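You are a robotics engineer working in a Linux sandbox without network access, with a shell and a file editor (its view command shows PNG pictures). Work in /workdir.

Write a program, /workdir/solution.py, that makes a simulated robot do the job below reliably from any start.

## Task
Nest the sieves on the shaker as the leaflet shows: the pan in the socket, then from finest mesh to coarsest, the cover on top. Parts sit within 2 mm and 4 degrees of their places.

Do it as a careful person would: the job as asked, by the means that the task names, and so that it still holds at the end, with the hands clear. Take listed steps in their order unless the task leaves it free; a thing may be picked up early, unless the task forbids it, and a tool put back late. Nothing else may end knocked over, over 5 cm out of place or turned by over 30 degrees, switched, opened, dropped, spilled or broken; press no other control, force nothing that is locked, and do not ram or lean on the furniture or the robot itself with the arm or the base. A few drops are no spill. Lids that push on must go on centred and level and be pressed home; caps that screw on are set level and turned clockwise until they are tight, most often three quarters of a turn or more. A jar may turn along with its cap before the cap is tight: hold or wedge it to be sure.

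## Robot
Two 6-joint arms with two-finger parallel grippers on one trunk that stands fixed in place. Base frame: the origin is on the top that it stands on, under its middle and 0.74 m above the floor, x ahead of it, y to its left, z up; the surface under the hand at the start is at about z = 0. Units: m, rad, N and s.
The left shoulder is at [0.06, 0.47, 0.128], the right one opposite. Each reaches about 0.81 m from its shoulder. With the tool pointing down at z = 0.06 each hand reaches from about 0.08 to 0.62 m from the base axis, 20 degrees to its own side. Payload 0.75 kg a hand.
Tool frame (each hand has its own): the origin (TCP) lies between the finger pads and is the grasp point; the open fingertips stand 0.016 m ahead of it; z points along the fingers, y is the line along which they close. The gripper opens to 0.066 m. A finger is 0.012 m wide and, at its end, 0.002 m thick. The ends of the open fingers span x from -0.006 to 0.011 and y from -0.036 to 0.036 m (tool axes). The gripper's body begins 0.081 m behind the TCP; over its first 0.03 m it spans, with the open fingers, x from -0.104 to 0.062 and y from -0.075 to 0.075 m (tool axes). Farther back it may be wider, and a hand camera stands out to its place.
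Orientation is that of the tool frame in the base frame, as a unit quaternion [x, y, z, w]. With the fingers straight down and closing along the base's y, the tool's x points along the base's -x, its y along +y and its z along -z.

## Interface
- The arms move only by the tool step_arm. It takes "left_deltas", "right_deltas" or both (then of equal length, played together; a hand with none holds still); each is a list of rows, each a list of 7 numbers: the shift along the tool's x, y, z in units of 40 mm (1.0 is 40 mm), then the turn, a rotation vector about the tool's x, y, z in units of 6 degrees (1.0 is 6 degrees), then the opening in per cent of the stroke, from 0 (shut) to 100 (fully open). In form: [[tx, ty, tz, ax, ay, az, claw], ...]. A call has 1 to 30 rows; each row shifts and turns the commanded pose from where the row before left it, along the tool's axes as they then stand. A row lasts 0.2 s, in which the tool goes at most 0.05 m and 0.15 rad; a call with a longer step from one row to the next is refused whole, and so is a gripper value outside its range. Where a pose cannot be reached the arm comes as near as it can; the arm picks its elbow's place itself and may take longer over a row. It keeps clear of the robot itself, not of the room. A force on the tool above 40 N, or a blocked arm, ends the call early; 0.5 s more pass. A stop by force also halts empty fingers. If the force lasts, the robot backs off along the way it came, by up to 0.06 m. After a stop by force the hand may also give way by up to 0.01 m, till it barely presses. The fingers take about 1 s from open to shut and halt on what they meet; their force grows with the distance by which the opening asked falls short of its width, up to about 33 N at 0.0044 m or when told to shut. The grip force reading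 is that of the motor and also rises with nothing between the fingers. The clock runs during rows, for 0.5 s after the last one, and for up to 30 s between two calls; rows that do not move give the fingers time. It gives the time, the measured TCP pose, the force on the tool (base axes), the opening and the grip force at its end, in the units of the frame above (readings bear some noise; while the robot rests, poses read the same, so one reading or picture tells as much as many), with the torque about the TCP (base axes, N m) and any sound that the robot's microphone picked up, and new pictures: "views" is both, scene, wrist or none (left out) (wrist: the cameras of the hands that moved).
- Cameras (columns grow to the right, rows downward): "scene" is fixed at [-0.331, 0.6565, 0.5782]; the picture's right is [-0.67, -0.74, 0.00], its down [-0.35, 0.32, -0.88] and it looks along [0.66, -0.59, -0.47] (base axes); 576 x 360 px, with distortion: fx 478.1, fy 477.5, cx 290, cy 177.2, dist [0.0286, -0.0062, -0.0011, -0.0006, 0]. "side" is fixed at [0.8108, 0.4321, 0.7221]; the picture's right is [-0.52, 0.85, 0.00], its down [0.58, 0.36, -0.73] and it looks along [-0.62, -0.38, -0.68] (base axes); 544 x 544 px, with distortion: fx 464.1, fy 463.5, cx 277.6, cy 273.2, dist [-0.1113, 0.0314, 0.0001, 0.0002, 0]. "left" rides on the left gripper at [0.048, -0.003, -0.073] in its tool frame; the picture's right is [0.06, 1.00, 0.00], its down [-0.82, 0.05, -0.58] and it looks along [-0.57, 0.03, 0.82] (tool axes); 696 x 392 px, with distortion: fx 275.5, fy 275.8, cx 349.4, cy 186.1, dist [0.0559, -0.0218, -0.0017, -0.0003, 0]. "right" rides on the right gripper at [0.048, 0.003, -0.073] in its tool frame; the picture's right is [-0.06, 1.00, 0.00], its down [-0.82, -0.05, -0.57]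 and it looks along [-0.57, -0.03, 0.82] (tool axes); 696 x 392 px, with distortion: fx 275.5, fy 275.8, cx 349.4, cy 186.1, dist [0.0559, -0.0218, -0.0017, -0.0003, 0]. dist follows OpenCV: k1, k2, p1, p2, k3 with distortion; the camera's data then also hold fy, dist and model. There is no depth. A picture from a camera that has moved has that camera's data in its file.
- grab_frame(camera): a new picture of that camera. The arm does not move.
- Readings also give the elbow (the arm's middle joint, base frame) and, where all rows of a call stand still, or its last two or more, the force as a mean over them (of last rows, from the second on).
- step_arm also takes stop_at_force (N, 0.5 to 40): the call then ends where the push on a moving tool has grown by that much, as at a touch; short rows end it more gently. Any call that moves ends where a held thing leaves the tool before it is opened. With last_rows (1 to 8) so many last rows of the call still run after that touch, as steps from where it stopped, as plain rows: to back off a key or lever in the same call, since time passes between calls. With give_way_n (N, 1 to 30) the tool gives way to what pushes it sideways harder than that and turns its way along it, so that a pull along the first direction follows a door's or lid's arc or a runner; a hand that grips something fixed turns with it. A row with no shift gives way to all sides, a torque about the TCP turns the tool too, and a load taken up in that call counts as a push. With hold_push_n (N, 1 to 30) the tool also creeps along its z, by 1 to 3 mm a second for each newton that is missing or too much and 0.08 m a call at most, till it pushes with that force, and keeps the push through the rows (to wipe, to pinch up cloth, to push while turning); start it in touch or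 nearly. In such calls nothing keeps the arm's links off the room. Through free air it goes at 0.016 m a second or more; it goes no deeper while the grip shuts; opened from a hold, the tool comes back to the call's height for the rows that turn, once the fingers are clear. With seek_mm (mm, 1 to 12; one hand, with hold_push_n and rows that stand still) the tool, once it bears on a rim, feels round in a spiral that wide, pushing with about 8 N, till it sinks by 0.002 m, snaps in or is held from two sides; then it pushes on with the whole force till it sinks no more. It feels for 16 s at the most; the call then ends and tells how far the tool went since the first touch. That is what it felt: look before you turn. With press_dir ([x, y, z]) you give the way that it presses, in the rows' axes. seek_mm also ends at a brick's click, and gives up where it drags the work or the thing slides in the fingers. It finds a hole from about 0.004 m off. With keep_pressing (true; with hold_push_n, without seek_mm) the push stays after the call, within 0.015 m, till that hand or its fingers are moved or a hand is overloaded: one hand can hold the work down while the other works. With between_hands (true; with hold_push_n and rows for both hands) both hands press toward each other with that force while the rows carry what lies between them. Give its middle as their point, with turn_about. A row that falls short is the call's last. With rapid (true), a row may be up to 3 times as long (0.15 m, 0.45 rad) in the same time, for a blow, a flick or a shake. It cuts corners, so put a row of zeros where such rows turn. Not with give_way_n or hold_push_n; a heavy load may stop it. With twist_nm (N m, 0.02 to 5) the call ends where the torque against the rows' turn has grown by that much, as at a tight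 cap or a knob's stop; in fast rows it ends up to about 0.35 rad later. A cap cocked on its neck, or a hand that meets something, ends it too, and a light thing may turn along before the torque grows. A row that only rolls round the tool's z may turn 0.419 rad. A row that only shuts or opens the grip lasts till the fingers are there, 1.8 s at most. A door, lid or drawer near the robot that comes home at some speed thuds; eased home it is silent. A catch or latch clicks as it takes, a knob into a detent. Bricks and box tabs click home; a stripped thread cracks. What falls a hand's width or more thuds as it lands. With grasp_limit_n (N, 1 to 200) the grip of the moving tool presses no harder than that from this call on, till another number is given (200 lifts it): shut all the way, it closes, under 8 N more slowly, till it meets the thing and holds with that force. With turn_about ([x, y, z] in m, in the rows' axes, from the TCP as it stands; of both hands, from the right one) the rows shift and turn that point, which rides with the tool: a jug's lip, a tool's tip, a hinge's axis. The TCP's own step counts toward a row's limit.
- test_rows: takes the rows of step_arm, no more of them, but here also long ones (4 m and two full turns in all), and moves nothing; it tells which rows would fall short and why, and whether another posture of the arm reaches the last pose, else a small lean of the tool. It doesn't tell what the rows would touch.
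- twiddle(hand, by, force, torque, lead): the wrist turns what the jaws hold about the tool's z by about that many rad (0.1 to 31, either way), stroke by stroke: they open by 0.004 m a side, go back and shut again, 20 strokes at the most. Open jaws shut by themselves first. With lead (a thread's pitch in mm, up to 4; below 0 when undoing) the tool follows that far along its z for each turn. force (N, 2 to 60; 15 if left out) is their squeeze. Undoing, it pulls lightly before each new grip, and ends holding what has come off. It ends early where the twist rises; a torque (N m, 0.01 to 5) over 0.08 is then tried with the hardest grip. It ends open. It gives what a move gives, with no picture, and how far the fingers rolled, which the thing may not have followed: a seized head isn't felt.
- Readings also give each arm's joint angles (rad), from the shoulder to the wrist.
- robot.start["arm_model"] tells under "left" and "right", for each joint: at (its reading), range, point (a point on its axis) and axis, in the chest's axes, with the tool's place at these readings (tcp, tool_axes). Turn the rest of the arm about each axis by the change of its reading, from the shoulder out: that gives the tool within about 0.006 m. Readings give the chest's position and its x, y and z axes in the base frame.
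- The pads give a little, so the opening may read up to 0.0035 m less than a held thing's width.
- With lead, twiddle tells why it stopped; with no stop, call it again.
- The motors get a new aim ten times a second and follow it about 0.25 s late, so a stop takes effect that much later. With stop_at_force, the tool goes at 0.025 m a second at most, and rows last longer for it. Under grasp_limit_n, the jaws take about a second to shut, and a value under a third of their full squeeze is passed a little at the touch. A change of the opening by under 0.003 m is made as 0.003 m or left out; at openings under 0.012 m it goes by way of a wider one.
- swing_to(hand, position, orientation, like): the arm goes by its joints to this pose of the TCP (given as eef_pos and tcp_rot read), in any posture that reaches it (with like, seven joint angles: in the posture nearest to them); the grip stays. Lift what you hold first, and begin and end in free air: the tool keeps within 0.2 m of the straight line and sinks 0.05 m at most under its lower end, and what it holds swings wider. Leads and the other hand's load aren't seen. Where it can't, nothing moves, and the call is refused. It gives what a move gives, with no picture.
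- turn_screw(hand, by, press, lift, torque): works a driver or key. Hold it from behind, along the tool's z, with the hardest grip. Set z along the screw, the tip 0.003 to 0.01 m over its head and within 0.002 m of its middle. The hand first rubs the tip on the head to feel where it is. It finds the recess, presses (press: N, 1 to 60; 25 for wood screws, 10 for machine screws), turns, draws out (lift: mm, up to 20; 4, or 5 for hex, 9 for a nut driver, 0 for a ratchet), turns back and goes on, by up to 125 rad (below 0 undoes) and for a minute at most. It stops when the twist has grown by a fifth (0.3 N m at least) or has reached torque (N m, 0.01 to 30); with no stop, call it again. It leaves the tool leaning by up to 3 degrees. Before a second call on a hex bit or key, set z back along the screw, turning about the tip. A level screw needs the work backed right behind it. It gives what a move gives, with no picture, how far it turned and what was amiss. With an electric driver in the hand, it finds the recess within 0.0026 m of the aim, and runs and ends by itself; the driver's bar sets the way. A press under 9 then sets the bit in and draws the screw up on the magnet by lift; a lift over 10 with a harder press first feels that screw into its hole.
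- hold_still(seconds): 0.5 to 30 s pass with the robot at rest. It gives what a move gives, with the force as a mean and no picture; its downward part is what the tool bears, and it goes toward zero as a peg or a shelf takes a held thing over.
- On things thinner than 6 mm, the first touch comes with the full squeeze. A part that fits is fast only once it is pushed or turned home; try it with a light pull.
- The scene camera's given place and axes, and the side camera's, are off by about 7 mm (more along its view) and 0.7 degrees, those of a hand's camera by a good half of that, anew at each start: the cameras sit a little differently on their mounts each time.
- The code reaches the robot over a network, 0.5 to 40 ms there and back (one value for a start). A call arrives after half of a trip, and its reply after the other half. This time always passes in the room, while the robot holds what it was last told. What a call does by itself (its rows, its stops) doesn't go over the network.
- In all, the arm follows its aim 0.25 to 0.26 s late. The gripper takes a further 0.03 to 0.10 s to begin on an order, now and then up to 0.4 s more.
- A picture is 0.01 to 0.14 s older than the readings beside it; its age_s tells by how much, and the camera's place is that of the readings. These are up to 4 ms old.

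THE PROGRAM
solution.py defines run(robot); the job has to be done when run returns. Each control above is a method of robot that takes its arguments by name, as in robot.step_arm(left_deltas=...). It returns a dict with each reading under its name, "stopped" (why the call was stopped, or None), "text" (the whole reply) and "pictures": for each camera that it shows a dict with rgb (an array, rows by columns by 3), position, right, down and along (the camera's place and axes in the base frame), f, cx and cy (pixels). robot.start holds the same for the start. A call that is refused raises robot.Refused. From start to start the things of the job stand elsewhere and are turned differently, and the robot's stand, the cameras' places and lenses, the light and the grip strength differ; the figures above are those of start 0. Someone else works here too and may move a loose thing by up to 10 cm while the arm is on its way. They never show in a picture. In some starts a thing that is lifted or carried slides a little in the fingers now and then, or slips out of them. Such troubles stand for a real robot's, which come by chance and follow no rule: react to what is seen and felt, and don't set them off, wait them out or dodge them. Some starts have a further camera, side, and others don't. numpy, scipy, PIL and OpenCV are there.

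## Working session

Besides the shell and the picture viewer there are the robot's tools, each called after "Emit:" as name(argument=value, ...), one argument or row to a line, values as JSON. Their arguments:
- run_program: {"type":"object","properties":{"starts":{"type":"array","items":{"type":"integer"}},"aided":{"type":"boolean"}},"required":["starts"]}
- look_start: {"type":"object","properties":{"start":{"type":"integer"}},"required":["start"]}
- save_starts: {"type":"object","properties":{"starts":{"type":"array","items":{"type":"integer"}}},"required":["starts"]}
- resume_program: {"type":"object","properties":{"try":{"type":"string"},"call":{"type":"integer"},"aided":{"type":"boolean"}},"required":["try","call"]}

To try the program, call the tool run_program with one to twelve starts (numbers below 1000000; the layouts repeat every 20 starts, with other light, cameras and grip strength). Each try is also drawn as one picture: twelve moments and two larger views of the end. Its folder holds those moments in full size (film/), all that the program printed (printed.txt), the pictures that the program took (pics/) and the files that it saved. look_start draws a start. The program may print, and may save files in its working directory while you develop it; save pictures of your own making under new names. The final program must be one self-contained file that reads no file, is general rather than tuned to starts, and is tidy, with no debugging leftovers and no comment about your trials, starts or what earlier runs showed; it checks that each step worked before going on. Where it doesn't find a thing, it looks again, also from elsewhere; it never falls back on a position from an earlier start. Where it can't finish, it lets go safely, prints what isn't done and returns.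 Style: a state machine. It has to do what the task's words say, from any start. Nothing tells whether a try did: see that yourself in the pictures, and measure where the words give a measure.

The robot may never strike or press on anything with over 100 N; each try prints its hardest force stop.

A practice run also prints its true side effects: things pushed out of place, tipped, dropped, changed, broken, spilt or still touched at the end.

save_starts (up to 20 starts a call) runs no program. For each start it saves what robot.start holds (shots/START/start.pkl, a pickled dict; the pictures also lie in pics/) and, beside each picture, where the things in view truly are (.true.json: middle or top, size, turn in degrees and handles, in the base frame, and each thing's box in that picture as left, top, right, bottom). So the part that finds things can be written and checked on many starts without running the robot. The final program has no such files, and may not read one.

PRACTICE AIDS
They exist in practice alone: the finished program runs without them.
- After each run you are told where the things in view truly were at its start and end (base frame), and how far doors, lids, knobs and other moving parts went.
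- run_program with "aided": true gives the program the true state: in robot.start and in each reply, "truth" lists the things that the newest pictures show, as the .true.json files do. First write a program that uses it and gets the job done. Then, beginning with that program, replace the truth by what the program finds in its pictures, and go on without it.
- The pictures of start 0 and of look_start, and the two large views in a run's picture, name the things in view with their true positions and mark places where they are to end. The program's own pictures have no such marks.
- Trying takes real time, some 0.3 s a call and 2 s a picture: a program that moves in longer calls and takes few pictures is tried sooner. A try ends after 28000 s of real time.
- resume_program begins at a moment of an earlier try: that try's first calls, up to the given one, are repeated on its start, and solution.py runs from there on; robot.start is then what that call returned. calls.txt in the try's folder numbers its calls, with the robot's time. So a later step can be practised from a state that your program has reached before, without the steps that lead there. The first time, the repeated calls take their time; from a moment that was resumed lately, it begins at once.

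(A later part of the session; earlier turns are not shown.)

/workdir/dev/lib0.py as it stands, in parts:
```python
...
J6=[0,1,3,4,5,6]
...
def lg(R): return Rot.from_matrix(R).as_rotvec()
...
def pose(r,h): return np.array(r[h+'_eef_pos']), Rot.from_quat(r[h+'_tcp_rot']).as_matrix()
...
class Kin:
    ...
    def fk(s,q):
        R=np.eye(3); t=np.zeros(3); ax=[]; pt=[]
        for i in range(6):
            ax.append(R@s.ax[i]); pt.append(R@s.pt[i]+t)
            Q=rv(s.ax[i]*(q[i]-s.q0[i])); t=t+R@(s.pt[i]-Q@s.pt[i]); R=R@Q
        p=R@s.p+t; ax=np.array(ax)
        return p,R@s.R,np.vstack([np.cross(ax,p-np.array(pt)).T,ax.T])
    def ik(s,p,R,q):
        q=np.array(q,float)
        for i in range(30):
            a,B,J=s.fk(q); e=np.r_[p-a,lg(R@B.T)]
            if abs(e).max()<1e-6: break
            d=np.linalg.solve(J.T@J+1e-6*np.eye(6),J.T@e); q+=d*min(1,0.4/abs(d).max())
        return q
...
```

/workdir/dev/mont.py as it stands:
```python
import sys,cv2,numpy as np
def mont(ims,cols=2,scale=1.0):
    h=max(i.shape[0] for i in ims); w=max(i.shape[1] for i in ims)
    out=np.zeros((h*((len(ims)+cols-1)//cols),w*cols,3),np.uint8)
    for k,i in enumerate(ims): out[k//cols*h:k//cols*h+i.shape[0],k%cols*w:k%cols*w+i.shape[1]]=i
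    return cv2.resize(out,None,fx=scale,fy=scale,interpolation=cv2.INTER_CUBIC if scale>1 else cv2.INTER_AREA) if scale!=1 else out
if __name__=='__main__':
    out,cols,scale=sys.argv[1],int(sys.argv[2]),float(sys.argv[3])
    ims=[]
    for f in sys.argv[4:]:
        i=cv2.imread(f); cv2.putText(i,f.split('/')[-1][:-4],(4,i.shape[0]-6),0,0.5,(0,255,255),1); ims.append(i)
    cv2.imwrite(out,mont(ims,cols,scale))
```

View /workdir/tmp/a.png

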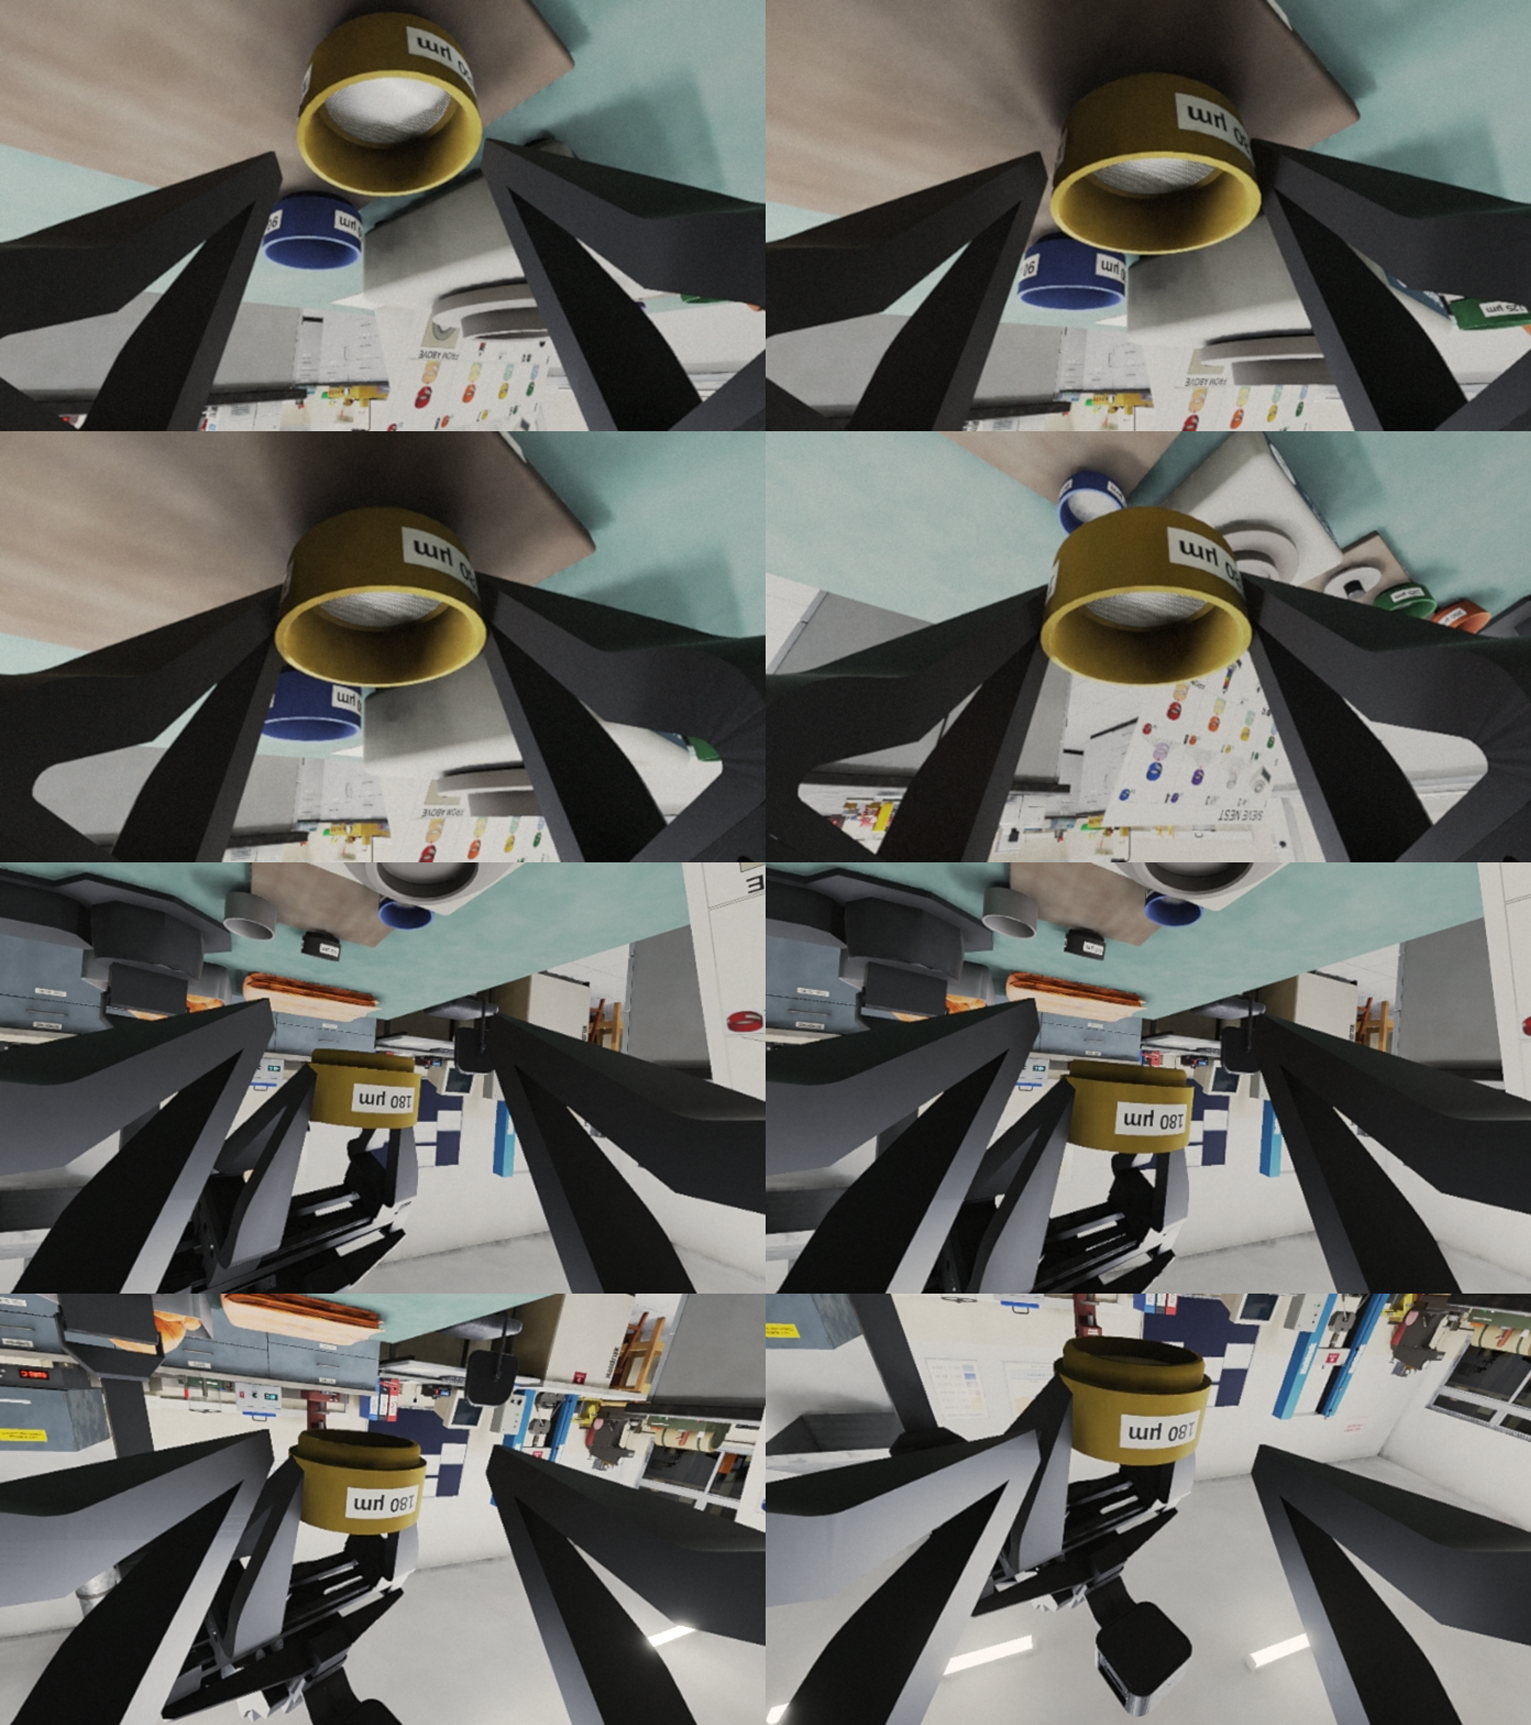

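```bash
cd /workdir; python3 - <<'E'
import pickle,cv2,sys,numpy as np
sys.path.insert(0,'/workdir/dev')
from mont import mont
P='runs/003_start0/pics/'
a=cv2.imread(P+'020_left.png')[160:280,250:410]; b=cv2.imread(P+'021_left.png')[110:230,245:405]; c=cv2.imread(P+'022_left.png')[30:150,250:410]; d=cv2.imread(P+'011_right.png')[40:200,260:450]
g=lambda x:(255*(x/255.)**0.6).astype(np.uint8)
cv2.imwrite('tmp/a.png',mont([cv2.resize(g(x),(800,600),interpolation=cv2.INTER_CUBIC) for x in (a,b,c,d)],2))
E
cat > dev/an1.py <<'E'
import sys; sys.path.insert(0,'dev')
from lib0 import *
L=pickle.load(open('runs/003_start0/log.pkl','rb'))
k=Kin(L[0],'right')
qc=[];qm=[];ee=[]
for l in L:
    if l['tag']=='rand':
        q=np.array(l['right_joint angles'])[J6]
        qc.append(k.ik(*l['cmd'],q)); qm.append(q); p,R,_=k.fk(q); ee.append(np.r_[pose(l,'right')[0]-p,lg(pose(l,'right')[1]@R.T)])
qc=np.array(qc);qm=np.array(qm); print(np.mean(ee,0)*1000,np.std(ee,0)*1000)
for j in range(6):
    print(j); print(' '.join('%4.0f'%x for x in (qc[:40,j]-qc[0,j])*1000)); print(' '.join('%4.0f'%x for x in (qm[:40,j]-qc[0,j])*1000))
e=(qm-qc)*1000; print(e.min(0),e.max(0))
print(L[0]['arm_model']['right']['point'],L[0]['arm_model']['right']['axis'])
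E
python3 dev/an1.py
```

```text
[ 0.0985 -0.1507 -0.4438 -0.439   0.128   0.3025] [0.286  0.1889 0.2881 1.1639 1.079  1.1102]
0
   0    6   -6   -3    2   -4   -7    1   10    2   -1    7   11   10    2   -0    1   -0  -12   -7   -2   -9   -6  -17  -13  -12   -9  -10   -1    2    1   -2    4    1    5    5    4   -0   -3   -9
   4    7   -1   -0    4    2   -0    4   11    6    4    6   11   13   11    6    4    4   -5   -5   -0   -7   -3  -10  -10  -10   -7   -7   -1    2    6    6    6    6    6    6    6    6    2   -1
1
   0    5    3    8    7    5    4    7   13   13    5   11    7   16   17   22   16    8    9    4    8    8   13   18   13   12   10    7   11    8    2    9    7    9    6   16   11   13    6   -1
 -15  -10  -10   -8   -7   -7   -7   -7   -1   -0   -0   -0   -0   -0    2    6    7    7    7    7    7    7    7    7    7    7    7    7    7    7    7    7    7    7    7    7    7    7    7    7
2
   0   -4  -10  -10  -12  -12   -7   -5   -3   -1    8    9   16   14   15   10    1    5    1    7    6    2    1    2   -8  -12  -16   -5    0   -8   -4   -2   -4   -7   -5   -9  -13  -14  -16  -23
  12   10    5    5    3   -2   -4   -1   -1   -1    3    8   15   15   15   15   12   12    8    8    8    8    8    8    5    3   -4   -4   -1   -1   -1   -1   -1   -1   -1   -1   -1   -1   -1   -8
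3
   0   -6   -9   -1   -6   -2    6    3   -3    0   -2  -13  -18  -18   -9  -12  -17  -21  -17  -11  -17  -19  -11   -8   -7   -9  -19  -17  -14   -7   -7   -8    1   -2   -8   -4   12   17    7    1
 -16  -16  -14  -16  -16  -14   -7   -6  -11   -7   -7  -14  -18  -23  -23  -21  -27  -25  -25  -18  -23  -23  -23  -20  -14  -14  -25  -25  -21  -14  -18  -18  -13   -9  -14  -14   -2   -1   -2   -9
4
   0   -3   -5   -7   -8   -5  -10   -1   -0   -6   -3   -2   -4   -5   -8   -5   -1   -4   -4    2    1   -4    4    6    1    1    4    4    9   -2   -3  -12  -16  -22  -20  -18  -15   -7    0  -15
  -1   -1   -1   -7   -7   -3   -5   -7   -1   -1   -1   -1   -1   -3   -5   -7   -1   -3   -1   -1   -1   -1   -1    4    2   -0   -0    4    4    4   -0   -3  -14  -21  -22  -22  -21  -17   -8  -12
5
   0   -0   -2   -0    1    2    9   17   18   11    8   10   13    5   13   16   18   18   16   19   12   12   15   15   18    7    4   -4   -2   -3   -0   -7   -9   -4    3    5   -6   -6    2   -4
  11   10    3   10    8    6   10   25   24   15   15   13   13    8   22   20   29   25   22   25   25   13   17   18   20   11   10    3    3    3    6    6    1   -2    8   10    5    5    8    5
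[ -1.3098 -16.4479  -5.0048 -17.945  -10.0673  -2.9629] [ 9.2547 15.3456 17.2388 -0.6438  8.9803 15.6076]
[[0.06, -0.47, -0.048], [0.06, -0.47, 0.0], [0.06, -0.47, 0.0], [0.1753, -0.3122, 0.2353], [0.2895, -0.1559, 0.2857], [0.3465, -0.0778, 0.3109], [0.3457, -0.0791, 0.2062]] [[0.0, 0.0, 1.0], [-0.8074, 0.5899, 0.0], [0.0, 0.0, 0.0], [-0.8074, 0.5899, 0.0], [0.5709, 0.7814, 0.2518], [-0.8073, 0.5901, -0.0007], [-0.0083, -0.0125, -0.9999]]
```

View /workdir/tmp/a.png

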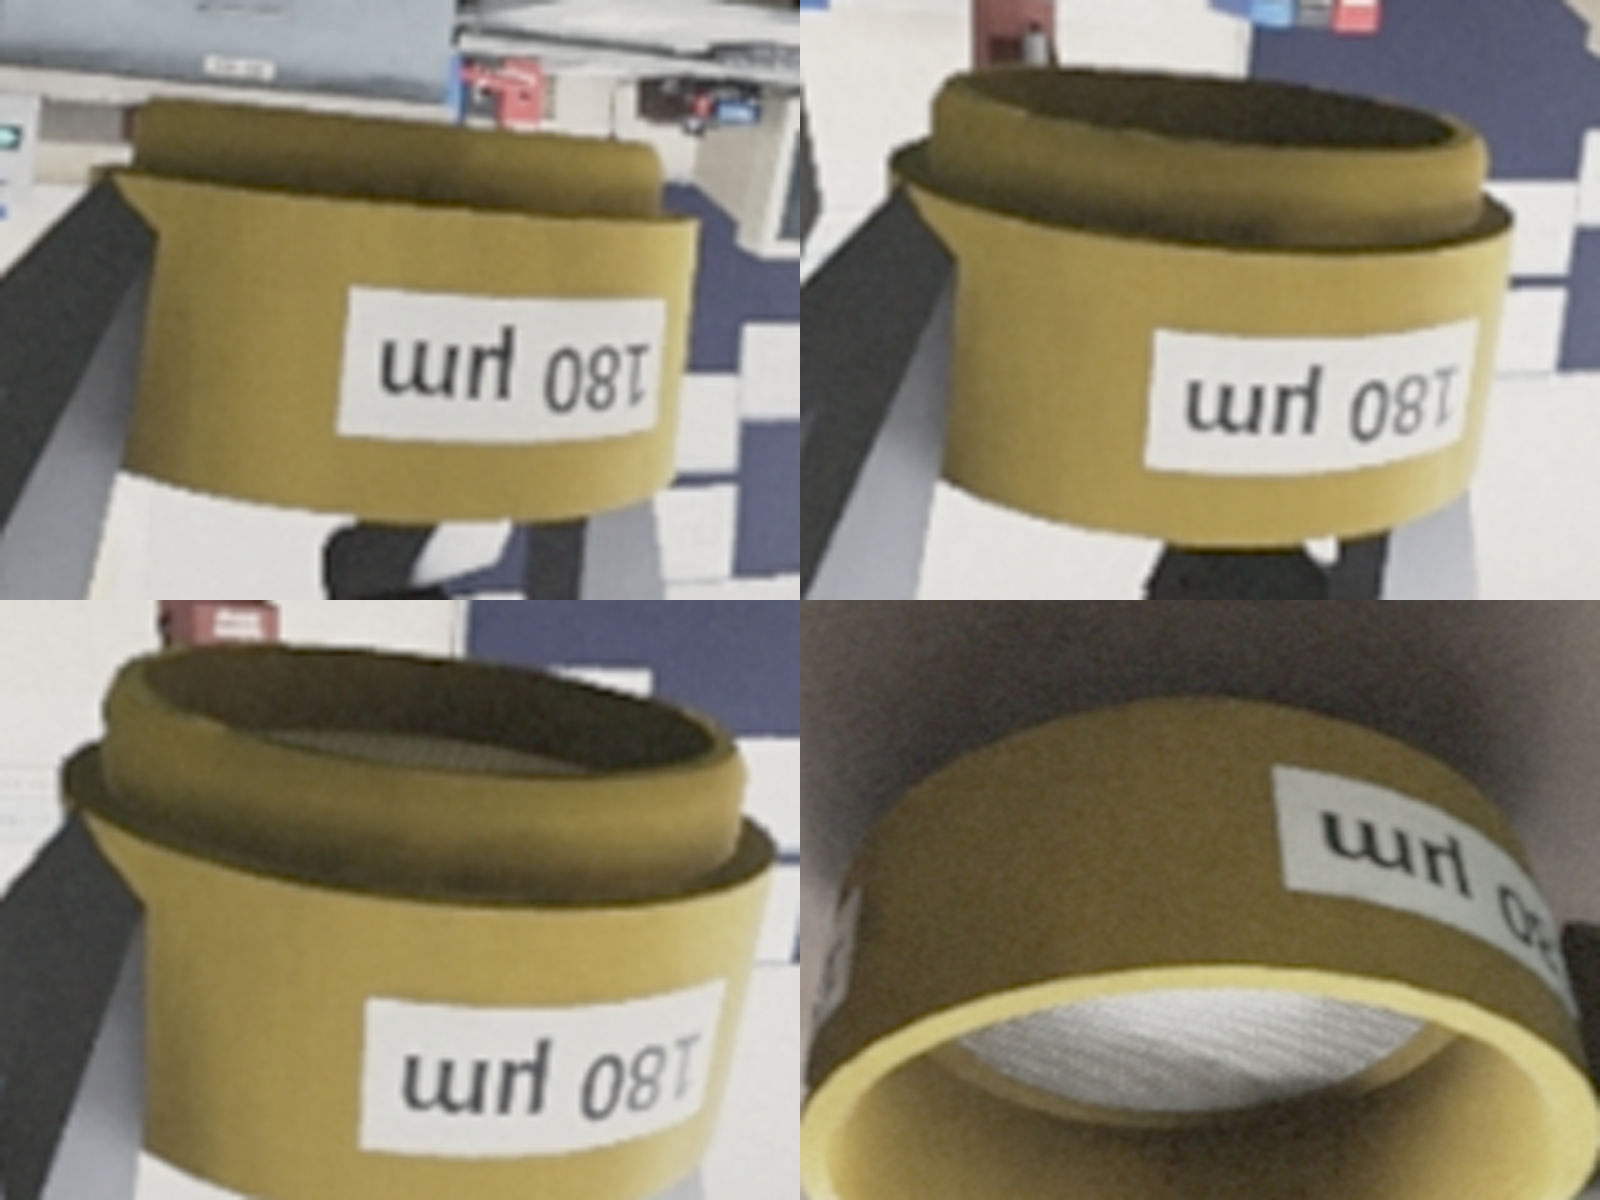

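```bash
cd /workdir; cat > dev/lib1.py <<'E'
import numpy as np, pickle, time
from scipy.spatial.transform import Rotation
np.set_printoptions(precision=4, suppress=True, linewidth=200)
JOINTS=[0,1,3,4,5,6]
UP=np.array([0.,0,1])
def unit(v): return v/np.linalg.norm(v,axis=-1,keepdims=True)
def turn(v):
    a=np.linalg.norm(v)
    if a<1e-12: return np.eye(3)
    x,y,z=np.asarray(v)/a
    K=np.array([[0,-z,y],[z,0,-x],[-y,x,0]])
    return np.eye(3)+np.sin(a)*K+(1-np.cos(a))*K@K
def rotvec(R): return Rotation.from_matrix(R).as_rotvec()
def ori(az,tilt): return turn([0,0,np.radians(az)])@turn([0,-np.radians(tilt),0])@np.diag([-1.,1,-1])
class Arm:
    def __init__(s,robot,name,log):
        s.robot,s.name,s.log=robot,name,log
        start=robot.start
        m=start['arm_model'][name]; c=np.array(start['chest position']); A=np.array(start['chest axes']).T
        s.q0=np.array(m['at'])[JOINTS]; s.pt=np.array(m['point'])[JOINTS]@A.T+c; s.ax=unit(np.array(m['axis'])[JOINTS]@A.T)
        s.p0=A@np.array(m['tcp'])+c; s.R0=Rotation.from_matrix(A@np.array(m['tool_axes']).T).as_matrix(); s.rng=np.array(m['range'])[JOINTS]
        s.slack=np.array([5,16,11,8.5,9.5,9])*1e-3; s.lead=np.zeros(6); s.way=np.zeros(6); s.claw=100
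        s.read(start)
    def fk(s,q):
        R=np.eye(3); t=np.zeros(3); ax=[]; pt=[]
        for i in range(6):
            ax.append(R@s.ax[i]); pt.append(R@s.pt[i]+t)
            Q=turn(s.ax[i]*(q[i]-s.q0[i])); t=t+R@(s.pt[i]-Q@s.pt[i]); R=R@Q
        p=R@s.p0+t; ax=np.array(ax)
        return p,R@s.R0,np.vstack([np.cross(ax,p-np.array(pt)).T,ax.T])
    def read(s,r):
        s.reply=r
        q=np.array(r[s.name+'_joint angles'])[JOINTS]
        p,R,J=s.fk(q); A=J[:3]/1e-4
        s.q=q+np.linalg.solve(A.T@A+np.eye(6)/4e-4**2,A.T@(np.array(r[s.name+'_eef_pos'])-p)/1e-4)
        s.p,s.R,_=s.fk(s.q)
    def ik(s,p,R,q=None):
        if q is None:
            d=p+R[:,2]*-0.2-s.pt[1]; 
            az0=np.arctan2(*(s.p0-s.pt[1])[1::-1]); q=np.array([s.q0[0]+(np.arctan2(d[1],d[0])-az0)*s.ax[0][2],0.1,1.5,0,1.0,0])
        q=np.array(q,float)
        for i in range(60):
            a,B,J=s.fk(q); e=np.r_[p-a,0.2*rotvec(R@B.T)]; J[3:]*=0.2
            if abs(e).max()<2e-6: break
            d=np.linalg.solve(J.T@J+1e-5*np.eye(6),J.T@e); q=np.clip(q+d*min(1,0.4/abs(d).max()),s.rng[:,0]+0.04,s.rng[:,1]-0.04)
        return q,abs(e).max()
    def follow(s,goals,speed=0.03,tag='',**k):
        q=s.q; lead=s.lead.copy(); way=s.way.copy(); us=[q+lead]
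        for g in goals:
            d=g-q; mv=abs(d)>4e-4; d=d*mv
            new=np.where(mv,np.sign(d),way); rev=(new*way<0)&mv; way=new
            lead=np.where(mv,way*s.slack,lead)
            n=int(np.ceil(max(np.linalg.norm(s.fk(q)[2][:3]@d)/speed,np.linalg.norm(s.fk(q+d)[2][:3]@d)/speed,np.linalg.norm(d)/(speed*3.5),1e-3)))
            us.append(np.where(mv,q+0.8*lead,us[-1]))
            us+=[q+d*(i+1)/n+lead for i in range(n)]
            q=q+d
        P=[s.fk(u)[:2] for u in us]; rows=[]
        for (a,A),(b,B) in zip(P,P[1:]):
            w=rotvec(A.T@B); n=int(max(np.linalg.norm(b-a)/0.048,np.linalg.norm(w)/0.14))+1
            for i in range(n): rows.append([float(x) for x in np.r_[(A@turn(w*i/n)).T@(b-a)/n/0.04,w/n/np.radians(6),s.claw]])
        q_old=s.q
        while len(rows)>30:
            s.robot.step_arm(**{s.name+'_deltas':rows[:30]}); rows=rows[30:]
        r=s.robot.step_arm(**{s.name+'_deltas':rows},**k); s.read(r)
        err=s.q-q; slid=mv&((s.q-(q-d))*way>1e-3)
        if abs(d).max()<0.1:
            s.slack=np.clip(s.slack-np.where(rev&slid,0.25*err*way,0),0.002,0.035)
        s.lead=np.where(slid,way*s.slack,np.clip(us[-1]-s.q,-s.slack,s.slack)); s.way=way
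        print('%-7s'%tag,s.name[0],'t',r['time_s'],'d',(d*1000).round(0),'err',(err*1000).round(1),'mm',((s.p-s.fk(q)[0])*1000).round(1),'sl',(s.slack*1000).round(0),r['stopped'] or '')
        s.log.append(dict(r,tag=tag,hand=s.name,q=s.q,goal=q))
        return r
E
cat > dev/exp3.py <<'E'
def run(robot):
    log=[dict(robot.start,tag='start')]
    A={h:Arm(robot,h,log) for h in ('left','right')}
    T={t['name'].split()[0] if 'test' in t['name'] else t['name'].split()[-1]:t for t in robot.start['truth']}
    def go(h,p,R,tag,via=None,fine=True,views='wrist'):
        a=A[h]; q,e=a.ik(np.array(p,float),R)
        if e>1e-3: print('unreachable',tag,e); return
        a.follow(([via] if via is not None else [])+[q],tag=tag)
        if fine: a.follow([q],tag=tag+'+',**({'views':views} if views else {}))
    def radial(h,c): 
        d=np.array(c)-A[h].pt[1]; return np.degrees(np.arctan2(d[1],d[0]))
    try:
        s=np.array(T['shaker']['centre'])
        for h,y in (('left',0.2),('right',-0.28)):
            go(h,[0.20,y,0.27],ori(0,-25),'survey')
            go(h,[0.32,y,0.27],ori(0,-20),'survey')
            go(h,[0.22,np.sign(y)*0.33,0.27],ori(-np.sign(y)*30,0),'park',views=None)
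        for h,names in (('right',['pan','black','blue']),('left',['cover','red'])):
            sg=1 if h=='left' else -1
            go(h,[0.25,-0.1 if sg<0 else 0.05,0.25],ori(-sg*40,-5),'shaker0')
            az=radial(h,s)
            go(h,s+[0,0,0.13],ori(az,25),'shaker1')
            go(h,s+[0,0,0.085],ori(az,25),'shaker2')
            go(h,s+[0,0,0.16],ori(az,25),'up',fine=False)
            for n in names:
                c=np.array(T[n]['centre']); az=radial(h,c); r=np.linalg.norm((c-A[h].pt[1])[:2])
                al=25 if r>0.33 else 10 if r>0.22 else 0
                go(h,c+[0,0,0.17],ori(az,al),'up',fine=False)
                go(h,c+[0,0,0.10],ori(az,al),n+'1')
                go(h,c+[0,0,0.06],ori(az,al),n+'2')
                go(h,c+[0,0,0.17],ori(az,al),'up',fine=False)
            go(h,[0.22,sg*0.33,0.27],ori(-sg*30,0),'park',fine=False)
        print(robot.test_rows(left_deltas=[[0,0,-8,0,0,0,100]]))
    finally: pickle.dump(log,open('log.pkl','wb'))
E
cat dev/lib1.py dev/exp3.py > solution.py
```

```text
(no output)
```

Emit:
run_program(
  starts=[1],
  aided=true,
)

```text
start 1: the program ran to its end; ended at 91 s after 59 calls; force stops 0; side effects: none; picture: runs/004_start1/film.png
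truly, at the start (base frame, m): sieve shaker middle [0.301, -0.048, 0.042], turned -86.0 degrees; receiver pan middle [0.246, -0.306, 0.026], turned -81.0 degrees; purple test sieve middle [0.314, 0.205, 0.026], turned -92.0 degrees; blue test sieve middle [0.271, -0.192, 0.026], turned -158.0 degrees; green test sieve middle [0.303, 0.293, 0.026], turned -71.0 degrees; yellow test sieve middle [0.186, -0.221, 0.026], turned -142.0 degrees; orange test sieve middle [0.311, 0.118, 0.026], turned -92.0 degrees; red test sieve middle [0.212, 0.228, 0.026], turned 94.0 degrees; black test sieve middle [0.343, -0.321, 0.026], turned -45.0 degrees; sieve cover middle [0.225, 0.12, 0.024], turned -92.0 degrees; sieve nest leaflet middle [0.527, 0.187, 0.133], turned -94.0 degrees; wide sieve board middle [0.271, 0.207, 0.005], turned -92.0 degrees; short sieve board middle [0.282, -0.255, 0.005], turned -81.0 degrees
truly, at the end (base frame, m): sieve shaker middle [0.301, -0.048, 0.042], turned -86.0 degrees; receiver pan middle [0.246, -0.306, 0.026], turned -81.0 degrees; purple test sieve middle [0.314, 0.205, 0.026], turned -92.0 degrees; blue test sieve middle [0.301, -0.237, 0.026], turned -156.0 degrees; green test sieve middle [0.303, 0.293, 0.026], turned -71.0 degrees; yellow test sieve middle [0.186, -0.221, 0.026], turned -142.0 degrees; orange test sieve middle [0.311, 0.118, 0.026], turned -92.0 degrees; red test sieve middle [0.212, 0.228, 0.026], turned 94.0 degrees; black test sieve middle [0.343, -0.321, 0.026], turned -45.0 degrees; sieve cover middle [0.225, 0.12, 0.024], turned -92.0 degrees; short sieve board middle [0.282, -0.255, 0.005], turned -81.0 degrees; wide sieve board middle [0.271, 0.207, 0.005], turned -92.0 degrees; sieve nest leaflet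 middle [0.527, 0.187, 0.133], turned -94.0 degrees
  -4.1] mm [0.8 1.4 0.2] sl [ 2. 12.  6.  2.  6.  2.] 
park    l t 91.2 d [-284. -122. -161.   -3.  456.  199.] err [  0.7 -14.    8.5   1.6  -4.4  -1.8] mm [-2.1  1.2  0.4] sl [ 2. 12.  6.  2.  6.  2.] 
{'stopped': None, 'text': 'left hand would fall short: row 1 (row 1: joint 5 at its end (1 is at the shoulder); short by 0.183 m and 0.0 rad; no clear posture reaches the last pose from here)', 'left hand would fall short': 'row 1 (row 1: joint 5 at its end (1 is at the shoulder); short by 0.183 m and 0.0 rad; no clear posture reaches the last pose from here)', 'truth': [{'name': 'sieve shaker', 'centre': [0.301, -0.048, 0.042], 'size': [0.15, 0.15, 0.084], 'yaw': -86.0, 'tilt': 0, 'foot_top_z': [0.0, 0.084]}, {'name': 'receiver pan', 'centre': [0.246, -0.306, 0.026], 'size': [0.058, 0.058, 0.031], 'yaw': -81.0, 'tilt': 0, 'foot_top_z': [0.01, 0.041]}, {'name': 'purple test sieve', 'centre': [0.314, 0.205, 0.026], 'size': [0.058, 0.058, 0.031], 'yaw': -92.0, 'tilt': 0, 'foot_top_z': [0.01, 0.041]}, {'name': 'blue test sieve', 'centre': [0.301, -0.237, 0.026], 'size': [0.058, 0.058, 0.031], 'yaw': -156.0, 'tilt': 0, 'foot_top_z': [0.01, 0.041]}, {'name': 'green test sieve', 'centre': [0.303, 0.293, 0.026], 'size': [0.058, 0.058, 0.031], 'yaw': -71.0, 'tilt': 0, 'foot_top_z': [0.01, 0.041]}, {'name': 'yellow test sieve', 'centre': [0.186, -0.221, 0.026], 'size': [0.058, 0.058, 0.031], 'yaw': -142.0, 'tilt': 0, 'foot_top_z': [0.01, 0.041]}, {'name': 'orange test sieve', 'centre': [0.311, 0.118, 0.026], 'size': [0.058, 0.058, 0.031], 'yaw': -92.0, 'tilt': 0, 'foot_top_z': [0.01, 0.041]}, {'name': 'red test sieve', 'centre': [0.212, 0.228, 0.026], 'size': [0.058, 0.058, 0.031], 'yaw': 94.0, 'tilt': 0, 'foot_top_z': [0.01, 0.041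]}, {'name': 'black test sieve', 'centre': [0.343, -0.321, 0.026], 'size': [0.058, 0.058, 0.031], 'yaw': -45.0, 'tilt': 0, 'foot_top_z': [0.01, 0.041]}, {'name': 'sieve cover', 'centre': [0.225, 0.12, 0.024], 'size': [0.058, 0.058, 0.027], 'yaw': -92.0, 'tilt': 0, 'foot_top_z': [0.01, 0.037]}, {'name': 'short sieve board', 'centre': [0.282, -0.255, 0.005], 'size': [0.19, 0.18, 0.01], 'yaw': -81.0, 'tilt': 0, 'foot_top_z': [0.0, 0.01]}, {'name': 'wide sieve board', 'centre': [0.271, 0.207, 0.005], 'size': [0.27, 0.18, 0.01], 'yaw': -92.0, 'tilt': 0, 'foot_top_z': [0.0, 0.01]}, {'name': 'sieve nest leaflet', 'centre': [0.527, 0.187, 0.133], 'size': [0.42, 0.193, 0.265], 'yaw': -94.0, 'tilt': 0, 'foot_top_z': [0.0, 0.265]}], 'pictures': {}}
```

```bash
cd /workdir; cut -c1-220 runs/004_start1/printed.txt | sed 's/  */ /g'
```

```text
survey l t 2.1 d [189. -72. 52. 353. 277. 264.] err [ 4.4 -0.4 5.5 -1.6 3.2 6.2] mm [-1.9 0.8 -1.2] sl [ 5. 16. 11. 8. 10. 9.] 
survey+ l t 3.0 d [-4. 0. -6. 2. -3. -6.] err [-2.1 4.1 -8.6 1.8 -9.6 -8.8] mm [ 2.6 -3. 0.6] sl [ 4. 15. 9. 8. 7. 7.] 
survey l t 5.0 d [-187. 264. -363. -112. 107. -180.] err [-4.5 4.4 -3.5 -6.2 6.2 1.5] mm [ 1.9 2.2 -0.7] sl [ 4. 15. 9. 8. 7. 7.] 
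survey+ l t 5.9 d [ 5. -4. 3. 6. -6. -2.] err [ 0.7 5. 2.4 13.7 -0.5 -7.5] mm [-1.5 -2.3 -1.9] sl [ 4. 15. 8. 5. 7. 7.] 
park l t 9.1 d [ 30. -720. 729. -256. -279. -560.] err [ 16.8 -24.1 3.6 -9.4 -3.7 14.2] mm [-3.6 0.9 4. ] sl [ 4. 15. 8. 5. 7. 7.] 
park+ l t 10.0 d [-17. 24. -4. 9. 4. -14.] err [-0.9 10.1 0.4 2.9 1. 5.2] mm [ 0.6 -1.1 -2.3] sl [ 4. 12. 8. 4. 7. 7.] 
survey r t 13.2 d [-219. -646. 893. 297. 66. -151.] err [-2.5 -5.5 8.4 5.9 -2.8 -2.9] mm [-1.5 -0.6 -0.6] sl [ 5. 16. 11. 8. 10. 9.] 
survey+ r t 14.2 d [ 2. 6. -8. -6. 3. 3.] err [ -0.2 -1.7 -0.8 -11.5 2.5 2.1] mm [ 1. -2. 0.1] sl [ 5. 16. 11. 6. 10. 8.] 
survey r t 16.1 d [-178. 289. -345. -99. 29. -196.] err [ -9.5 4.2 -0.2 6.6 3.8 -10.5] mm [ 1.1 -1.6 -0.9] sl [ 5. 16. 11. 6. 10. 8.] 
survey+ r t 17.1 d [10. -4. 0. -7. -4. 11.] err [ 7.5 -0.3 -2.5 1.4 -9.2 13.5] mm [0.2 3.4 0.2] sl [ 3. 16. 11. 6. 7. 5.] 
park r t 19.6 d [ 187. -546. 507. -190. -247. -393.] err [ 3. -9.2 4.1 -3.4 -6.5 -1.1] mm [-0.4 -0.4 0.7] sl [ 3. 16. 11. 6. 7. 5.] 
park+ r t 20.7 d [-3. 9. -4. 3. 7. 1.] err [ 3.7 8. -8.4 3.2 11.9 1.9] mm [-0.9 1.1 0.8] sl [ 3. 14. 9. 5. 4. 5.] 
shaker0 r t 23.6 d [ 358. 729. -727. 30. 67. 192.] err [ -2.5 7.4 -11.1 -4. 12.6 2.5] mm [ 1.6 -0.8 0.2] sl [ 3. 14. 9. 5. 4. 5.] 
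shaker0+ r t 24.6 d [ 2. -7. 11. 4. -13. -2.] err [ 1.7 7.1 9.9 1.5 -10.2 -6.5] mm [-0.3 1.7 -5.9] sl [ 3. 14. 6. 5. 2. 3.] 
shaker1 r t 27.5 d [ -30. -106. 452. -35. -869. -383.] err [ 1.9 2.2 -0.7 -15.9 3.6 12.7] mm [ 1.2 -1.1 -1.1] sl [ 3. 14. 6. 5. 2. 3.] 
shaker1+ r t 28.5 d [ -2. -2. 1. 16. -4. -13.] err [-0.5 0.9 2. 3.3 -3.2 0.7] mm [-0.2 0.2 -1. ] sl [ 3. 14. 6. 4. 2. 3.] 
shaker2 r t 29.6 d [ 1. 39. 98. -3. -137. -1.] err [ 0.2 -8.7 -8.8 7.2 9.1 -8.4] mm [-0.6 1.2 6.7] sl [ 3. 14. 6. 4. 2. 3.] 
shaker2+ r t 30.6 d [-0. 9. 9. -7. -9. 8.] err [ 0.2 -6.3 11.5 -4.8 -13.5 5.6] mm [ 0.1 -1. -0. ] sl [ 3. 14. 6. 4. 2. 2.] 
up r t 32.1 d [ -0. -50. -191. 5. 249. -6.] err [-0.2 11.9 3.3 9.2 -2.8 -8.3] mm [-1. 1.3 -6.8] sl [ 3. 14. 6. 4. 2. 2.] 
up r t 34.9 d [-329. -639. 612. -9. 277. 8.] err [-14.3 -17.8 -4.4 7.2 -1.4 -6.4] mm [ 1.4 -1.6 6. ] sl [ 3. 14. 6. 4. 2. 2.] 
pan1 r t 36.4 d [ 14. 75. 202. -7. -254. 6.] err [ 7.9 3.1 2. -1.7 6. 0.6] mm [-2.4 0. -1.6] sl [ 3. 14. 6. 4. 2. 2.] 
pan1+ r t 37.5 d [-8. -3. -2. 2. -6. -1.] err [-6.1 -4.5 1.6 10.3 -0.8 -6.4] mm [-0.4 -0. 0.7] sl [ 2. 13. 6. 2. 2. 2.] 
pan2 r t 38.7 d [ 6. 72. 92. -10. -161. 6.] err [-2.9 -1.7 1.8 -0.2 -3.6 3.5] mm [ 0.6 -0.5 0. ] sl [ 2. 13. 6. 2. 2. 2.] 
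pan2+ r t 39.6 d [ 3. 2. -2. 0. 4. -4.] err [ 4.9 3.7 -0.7 -2.5 -3. 3.5] mm [-0. 1.1 -0.6] sl [ 2. 13. 6. 2. 2. 2.] 
up r t 41.6 d [ -5. -129. -291. 3. 420. -4.] err [ 4.6 6.7 -3.4 -2.9 2. 2.6] mm [ 0.2 1. -0.6] sl [ 2. 13. 6. 2. 2. 2.] 
up r t 43.1 d [-243. 236. -200. 3. -42. -3.] err [ -8.9 -1.3 1.3 7.3 1.9 -13.4] mm [-0. -1.6 -0.1] sl [ 2. 13. 6. 2. 2. 2.] 
black1 r t 44.5 d [ 9. 62. 180. -7. -244. 13.] err [ 1.9 6.2 -10.8 -1.8 7. 0.6] mm [1.6 1.2 1.2] sl [ 2. 13. 6. 2. 2. 2.] 
black1+ r t 45.4 d [-2. -6. 11. 2. -7. -1.] err [ 1.9 -0.7 5.1 0.2 -5.4 5.6] mm [-0.8 0.3 -1.2] sl [ 2. 13. 6. 2. 2. 2.] 
black2 r t 46.6 d [ -2. 63. 77. -0. -139. -6.] err [ 0.3 -12.2 2.2 0.2 6.7 5.6] mm [-1.5 -0.6 3. ] sl [ 2. 13. 6. 2. 2. 2.] 
black2+ r t 47.5 d [-0. 12. -2. -0. -7. -6.] err [-0.3 5.3 2.3 -0.2 -4. -2.4] mm [-0.1 -0.2 -2.2] sl [ 2. 13. 6. 2. 2. 2.] 
up r t 49.3 d [ 0. -128. -267. -0. 391. 2.] err [ 0.1 4.8 3.7 0.1 -8.9 -1.4] mm [ 1. 0.6 -2.5] sl [ 2. 13. 6. 2. 2. 2.] 
up r t 51.3 d [ 437. -64. 105. -0. -302. 1.] err [ 11.9 4.4 -6.5 -17.3 8.6 23.6] mm [-0.9 1. 0.3] sl [ 2. 13. 6. 2. 2. 2.] 
blue1 r t 52.8 d [ -12. 71. 182. 17. -259. -24.] err [-5. -4.5 -6.5 -1.5 11. -6.5] mm [ 1.5 -1.2 3. ] sl [ 2. 13. 6. 2. 2. 2.] 
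blue1+ r t 53.8 d [ 5. 4. 7. 1. -11. 6.] err [ 0.2 -3. 12.6 -1.8 -15. -1.5] mm [-0.6 -1. -2.2] sl [ 2. 13. 6. 2. 2. 2.] 
blue2 r t 54.9 d [ -0. 76. 66. 2. -137. 2.] err [ 0.9 -2.2 -4.6 7.2 8.4 -4.5] mm [-0.8 0.8 1.6] sl [ 2. 13. 6. 2. 2. 2.] 
blue2+ r t 55.9 d [-1. 2. 5. -7. -8. 5.] err [-1.2 3.1 0.5 2.4 -6.2 -4.5] mm [ 0.6 0.6 -0.7] sl [ 2. 13. 6. 3. 2. 2.] 
up r t 57.6 d [ 1. -151. -255. -2. 409. 4.] err [ 1.2 0.7 12.9 -4.8 -11.9 -1.4] mm [-0.2 -0.9 -4.1] sl [ 2. 13. 6. 3. 2. 2.] 
park r t 60.2 d [-204. -179. -179. 5. 793. 197.] err [ -3.5 1.4 -11. 9.1 4.7 -1.1] mm [0. 1.4 3. ] sl [ 2. 13. 6. 3. 2. 2.] 
shaker0 l t 63.9 d [ 413. 926. -1043. 36. 185. 244.] err [ 1.3 -1.2 10.9 -6.2 -1.7 6.2] mm [ 0. 1.3 -2.5] sl [ 4. 12. 8. 4. 7. 7.] 
shaker0+ l t 64.9 d [ -1. 1. -11. 6. 2. -6.] err [ -4.7 15.4 -23.4 5.4 15.3 -11.8] mm [ 1.8 -1. -0.4] sl [ 3. 12. 8. 4. 7. 4.] 
shaker1 l t 67.7 d [ 10. -15. 346. -45. -853. -432.] err [ 3.5 10.3 4.5 -11.9 -3.3 3.9] mm [ 0.1 -0.1 -7.3] sl [ 3. 12. 8. 4. 7. 4.] 
shaker1+ l t 68.7 d [ -4. -10. -4. 12. 3. -4.] err [-0.7 8.4 -7.4 3. 3.8 -2.1] mm [ 0.4 -1.1 -2.3] sl [ 3. 12. 6. 4. 6. 4.] 
shaker2 l t 69.9 d [ 1. 13. 124. -3. -141. 2.] err [ 0.4 -14.7 -6.1 1.7 5.5 7.9] mm [-0.3 -0.6 10.2] sl [ 3. 12. 6. 4. 6. 4.] 
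shaker2+ l t 70.8 d [-0. 15. 6. -2. -6. -8.] err [ 1. -3.9 7.6 -2. -10.6 -6.1] mm [-0.2 -0.2 0.2] sl [ 3. 12. 6. 4. 6. 2.] 
up l t 72.4 d [ -1. -18. -222. 2. 248. 6.] err [-2.7 13.1 5.6 4.7 -0.3 0.9] mm [ 0.6 0.3 -9.6] sl [ 3. 12. 6. 4. 6. 2.] 
up l t 75.3 d [ -2. -644. 866. -5. -240. -1.] err [ -4.6 -13.1 6.8 -0.4 -12.5 -9.1] mm [1.6 1. 3.6] sl [ 3. 12. 6. 4. 6. 2.] 
cover1 l t 76.7 d [ 5. 87. 160. 0. -229. 9.] err [ 5.5 -2.5 -8.4 6.6 8.5 6. ] mm [-2.3 -2.2 3.2] sl [ 3. 12. 6. 4. 6. 2.] 
cover1+ l t 77.6 d [-5. 2. 8. -7. -9. -6.] err [ 0.4 -1.3 5.7 -10.4 -8.2 4. ] mm [ 0.9 0.7 -0.8] sl [ 3. 12. 6. 2. 6. 3.] 
cover2 l t 78.8 d [ -0. 70. 68. 10. -134. -4.] err [-4.1 -2.9 -4.2 4.8 11. -8. ] mm [0.8 0.8 1.6] sl [ 3. 12. 6. 2. 6. 3.] 
cover2+ l t 79.7 d [ 4. 3. 4. -5. -11. 8.] err [ 1.1 6.2 -3.1 1.8 2.5 3. ] mm [-0.4 -0.6 -1.5] sl [ 3. 12. 6. 2. 6. 3.] 
up l t 81.5 d [ -1. -149. -238. -2. 381. -3.] err [-3.9 -2. 5.6 -2.1 1.3 -1.1] mm [ 0.9 2.3 -1.4] sl [ 3. 12. 6. 2. 6. 3.] 
up l t 83.0 d [-116. -178. 103. 2. 332. 1.] err [ 4.4 -7.1 5.3 4.9 -13.8 2.9] mm [-1.3 -2. 0.8] sl [ 3. 12. 6. 2. 6. 3.] 
red1 l t 84.4 d [ -4. 68. 183. -5. -236. -3.] err [-2.9 -1.6 0.9 -2.3 2. -4.1] mm [0.7 1.2 0.1] sl [ 3. 12. 6. 2. 6. 3.] 
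red1+ l t 85.3 d [ 3. 2. -1. 2. -2. 4.] err [ 2.4 3.7 -0.1 -0.1 -2.3 0.9] mm [-0.3 -0.8 -0.9] sl [ 2. 12. 6. 2. 6. 2.] 
red2 l t 86.5 d [ -2. 62. 87. 0. -150. -1.] err [ 4.2 -4.3 -2. -0.1 3.9 -1.1] mm [-1. -0.7 1.7] sl [ 2. 12. 6. 2. 6. 2.] 
red2+ l t 87.5 d [-4. 4. 2. 0. -4. 1.] err [ 0.6 5. -0.9 -0.4 -0.2 2.9] mm [-0. -0.2 -1.2] sl [ 2. 12. 6. 2. 6. 2.] 
up l t 89.2 d [ -1. -131. -275. 1. 402. -3.] err [-7.2 -1.6 0.4 3.2 3. -4.1] mm [0.8 1.4 0.2] sl [ 2. 12. 6. 2. 6. 2.] 
park l t 91.2 d [-284. -122. -161. -3. 456. 199.] err [ 0.7 -14. 8.5 1.6 -4.4 -1.8] mm [-2.1 1.2 0.4] sl [ 2. 12. 6. 2. 6. 2.] 
{'stopped': None, 'text': 'left hand would fall short: row 1 (row 1: joint 5 at its end (1 is at the shoulder); short by 0.183 m and 0.0 rad; no clear posture reaches the last pose from here)', 'left hand would fall shor
```

```bash
cd /workdir; cat > dev/exp4.py <<'E'
def run(robot):
    log=[]
    for h in ('right',):
        a=Arm(robot,h,log)
        st={'u':a.q.copy()}
        def play(us,tag):
            P=[a.fk(u)[:2] for u in [st['u']]+list(us)]; rows=[]
            for (p,A),(b,B) in zip(P,P[1:]):
                rows.append([float(x) for x in np.r_[A.T@(b-p)/0.04,rotvec(A.T@B)/np.radians(6),100]])
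            while rows:
                r=robot.step_arm(**{h+'_deltas':rows[:30]}); rows=rows[30:]
            q=a.q; a.read(r); du=us[-1]-st['u']; st['u']=us[-1]
            print('%-8s'%tag,'du',(du*1000).round(0),'dq',((a.q-q)*1000).round(1),'q-u',((a.q-st['u'])*1000).round(1))
            log.append((tag,st['u'],a.q))
        def dither(A=0.03,n=24):
            u=st['u']; play([u+A*(1-i/n)*np.array([.5,1,-.8,.7,.7,.7])*(-1)**(i//2) for i in range(n+1)],'dither')
        def line(d,n,tag,ease=False):
            u=st['u']; t=np.arange(1,n+1)/n
            if ease: t=1-(1-t)**3
            play([u+np.array(d)*x for x in t],tag)
        print(a.R, a.p)
        dither(); print(a.R,a.p)
        dither(-0.03); print(a.R,a.p)
        q,e=a.ik(np.array([0.29,-0.07,0.2]),ori(60,25))
        line(q-st['u'],20,'go'); dither(); dither(-0.03)
        D=np.array([0.1,0.1,0.1,0.1,-0.1,0.1])
        for n,ease in ((3,False),(6,False),(12,False),(10,True)):
            for s in (-1,1):
                line(D*s,n,'big%d%d'%(n,ease),ease); line(D*0,1,'rest')
        for s,n in ((1,1),(-1,1),(1,3),(-1,3)):
            for i in range(11): line(D*0.04*s,n,'step%d'%n)
        for j in (0,1,2):
            for s in (1,-1):
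                line(np.eye(6)[j]*0.12*s,8,'joint%d'%j,True)
E
cat dev/lib1.py dev/exp4.py > solution.py
```

```text
(no output)
```

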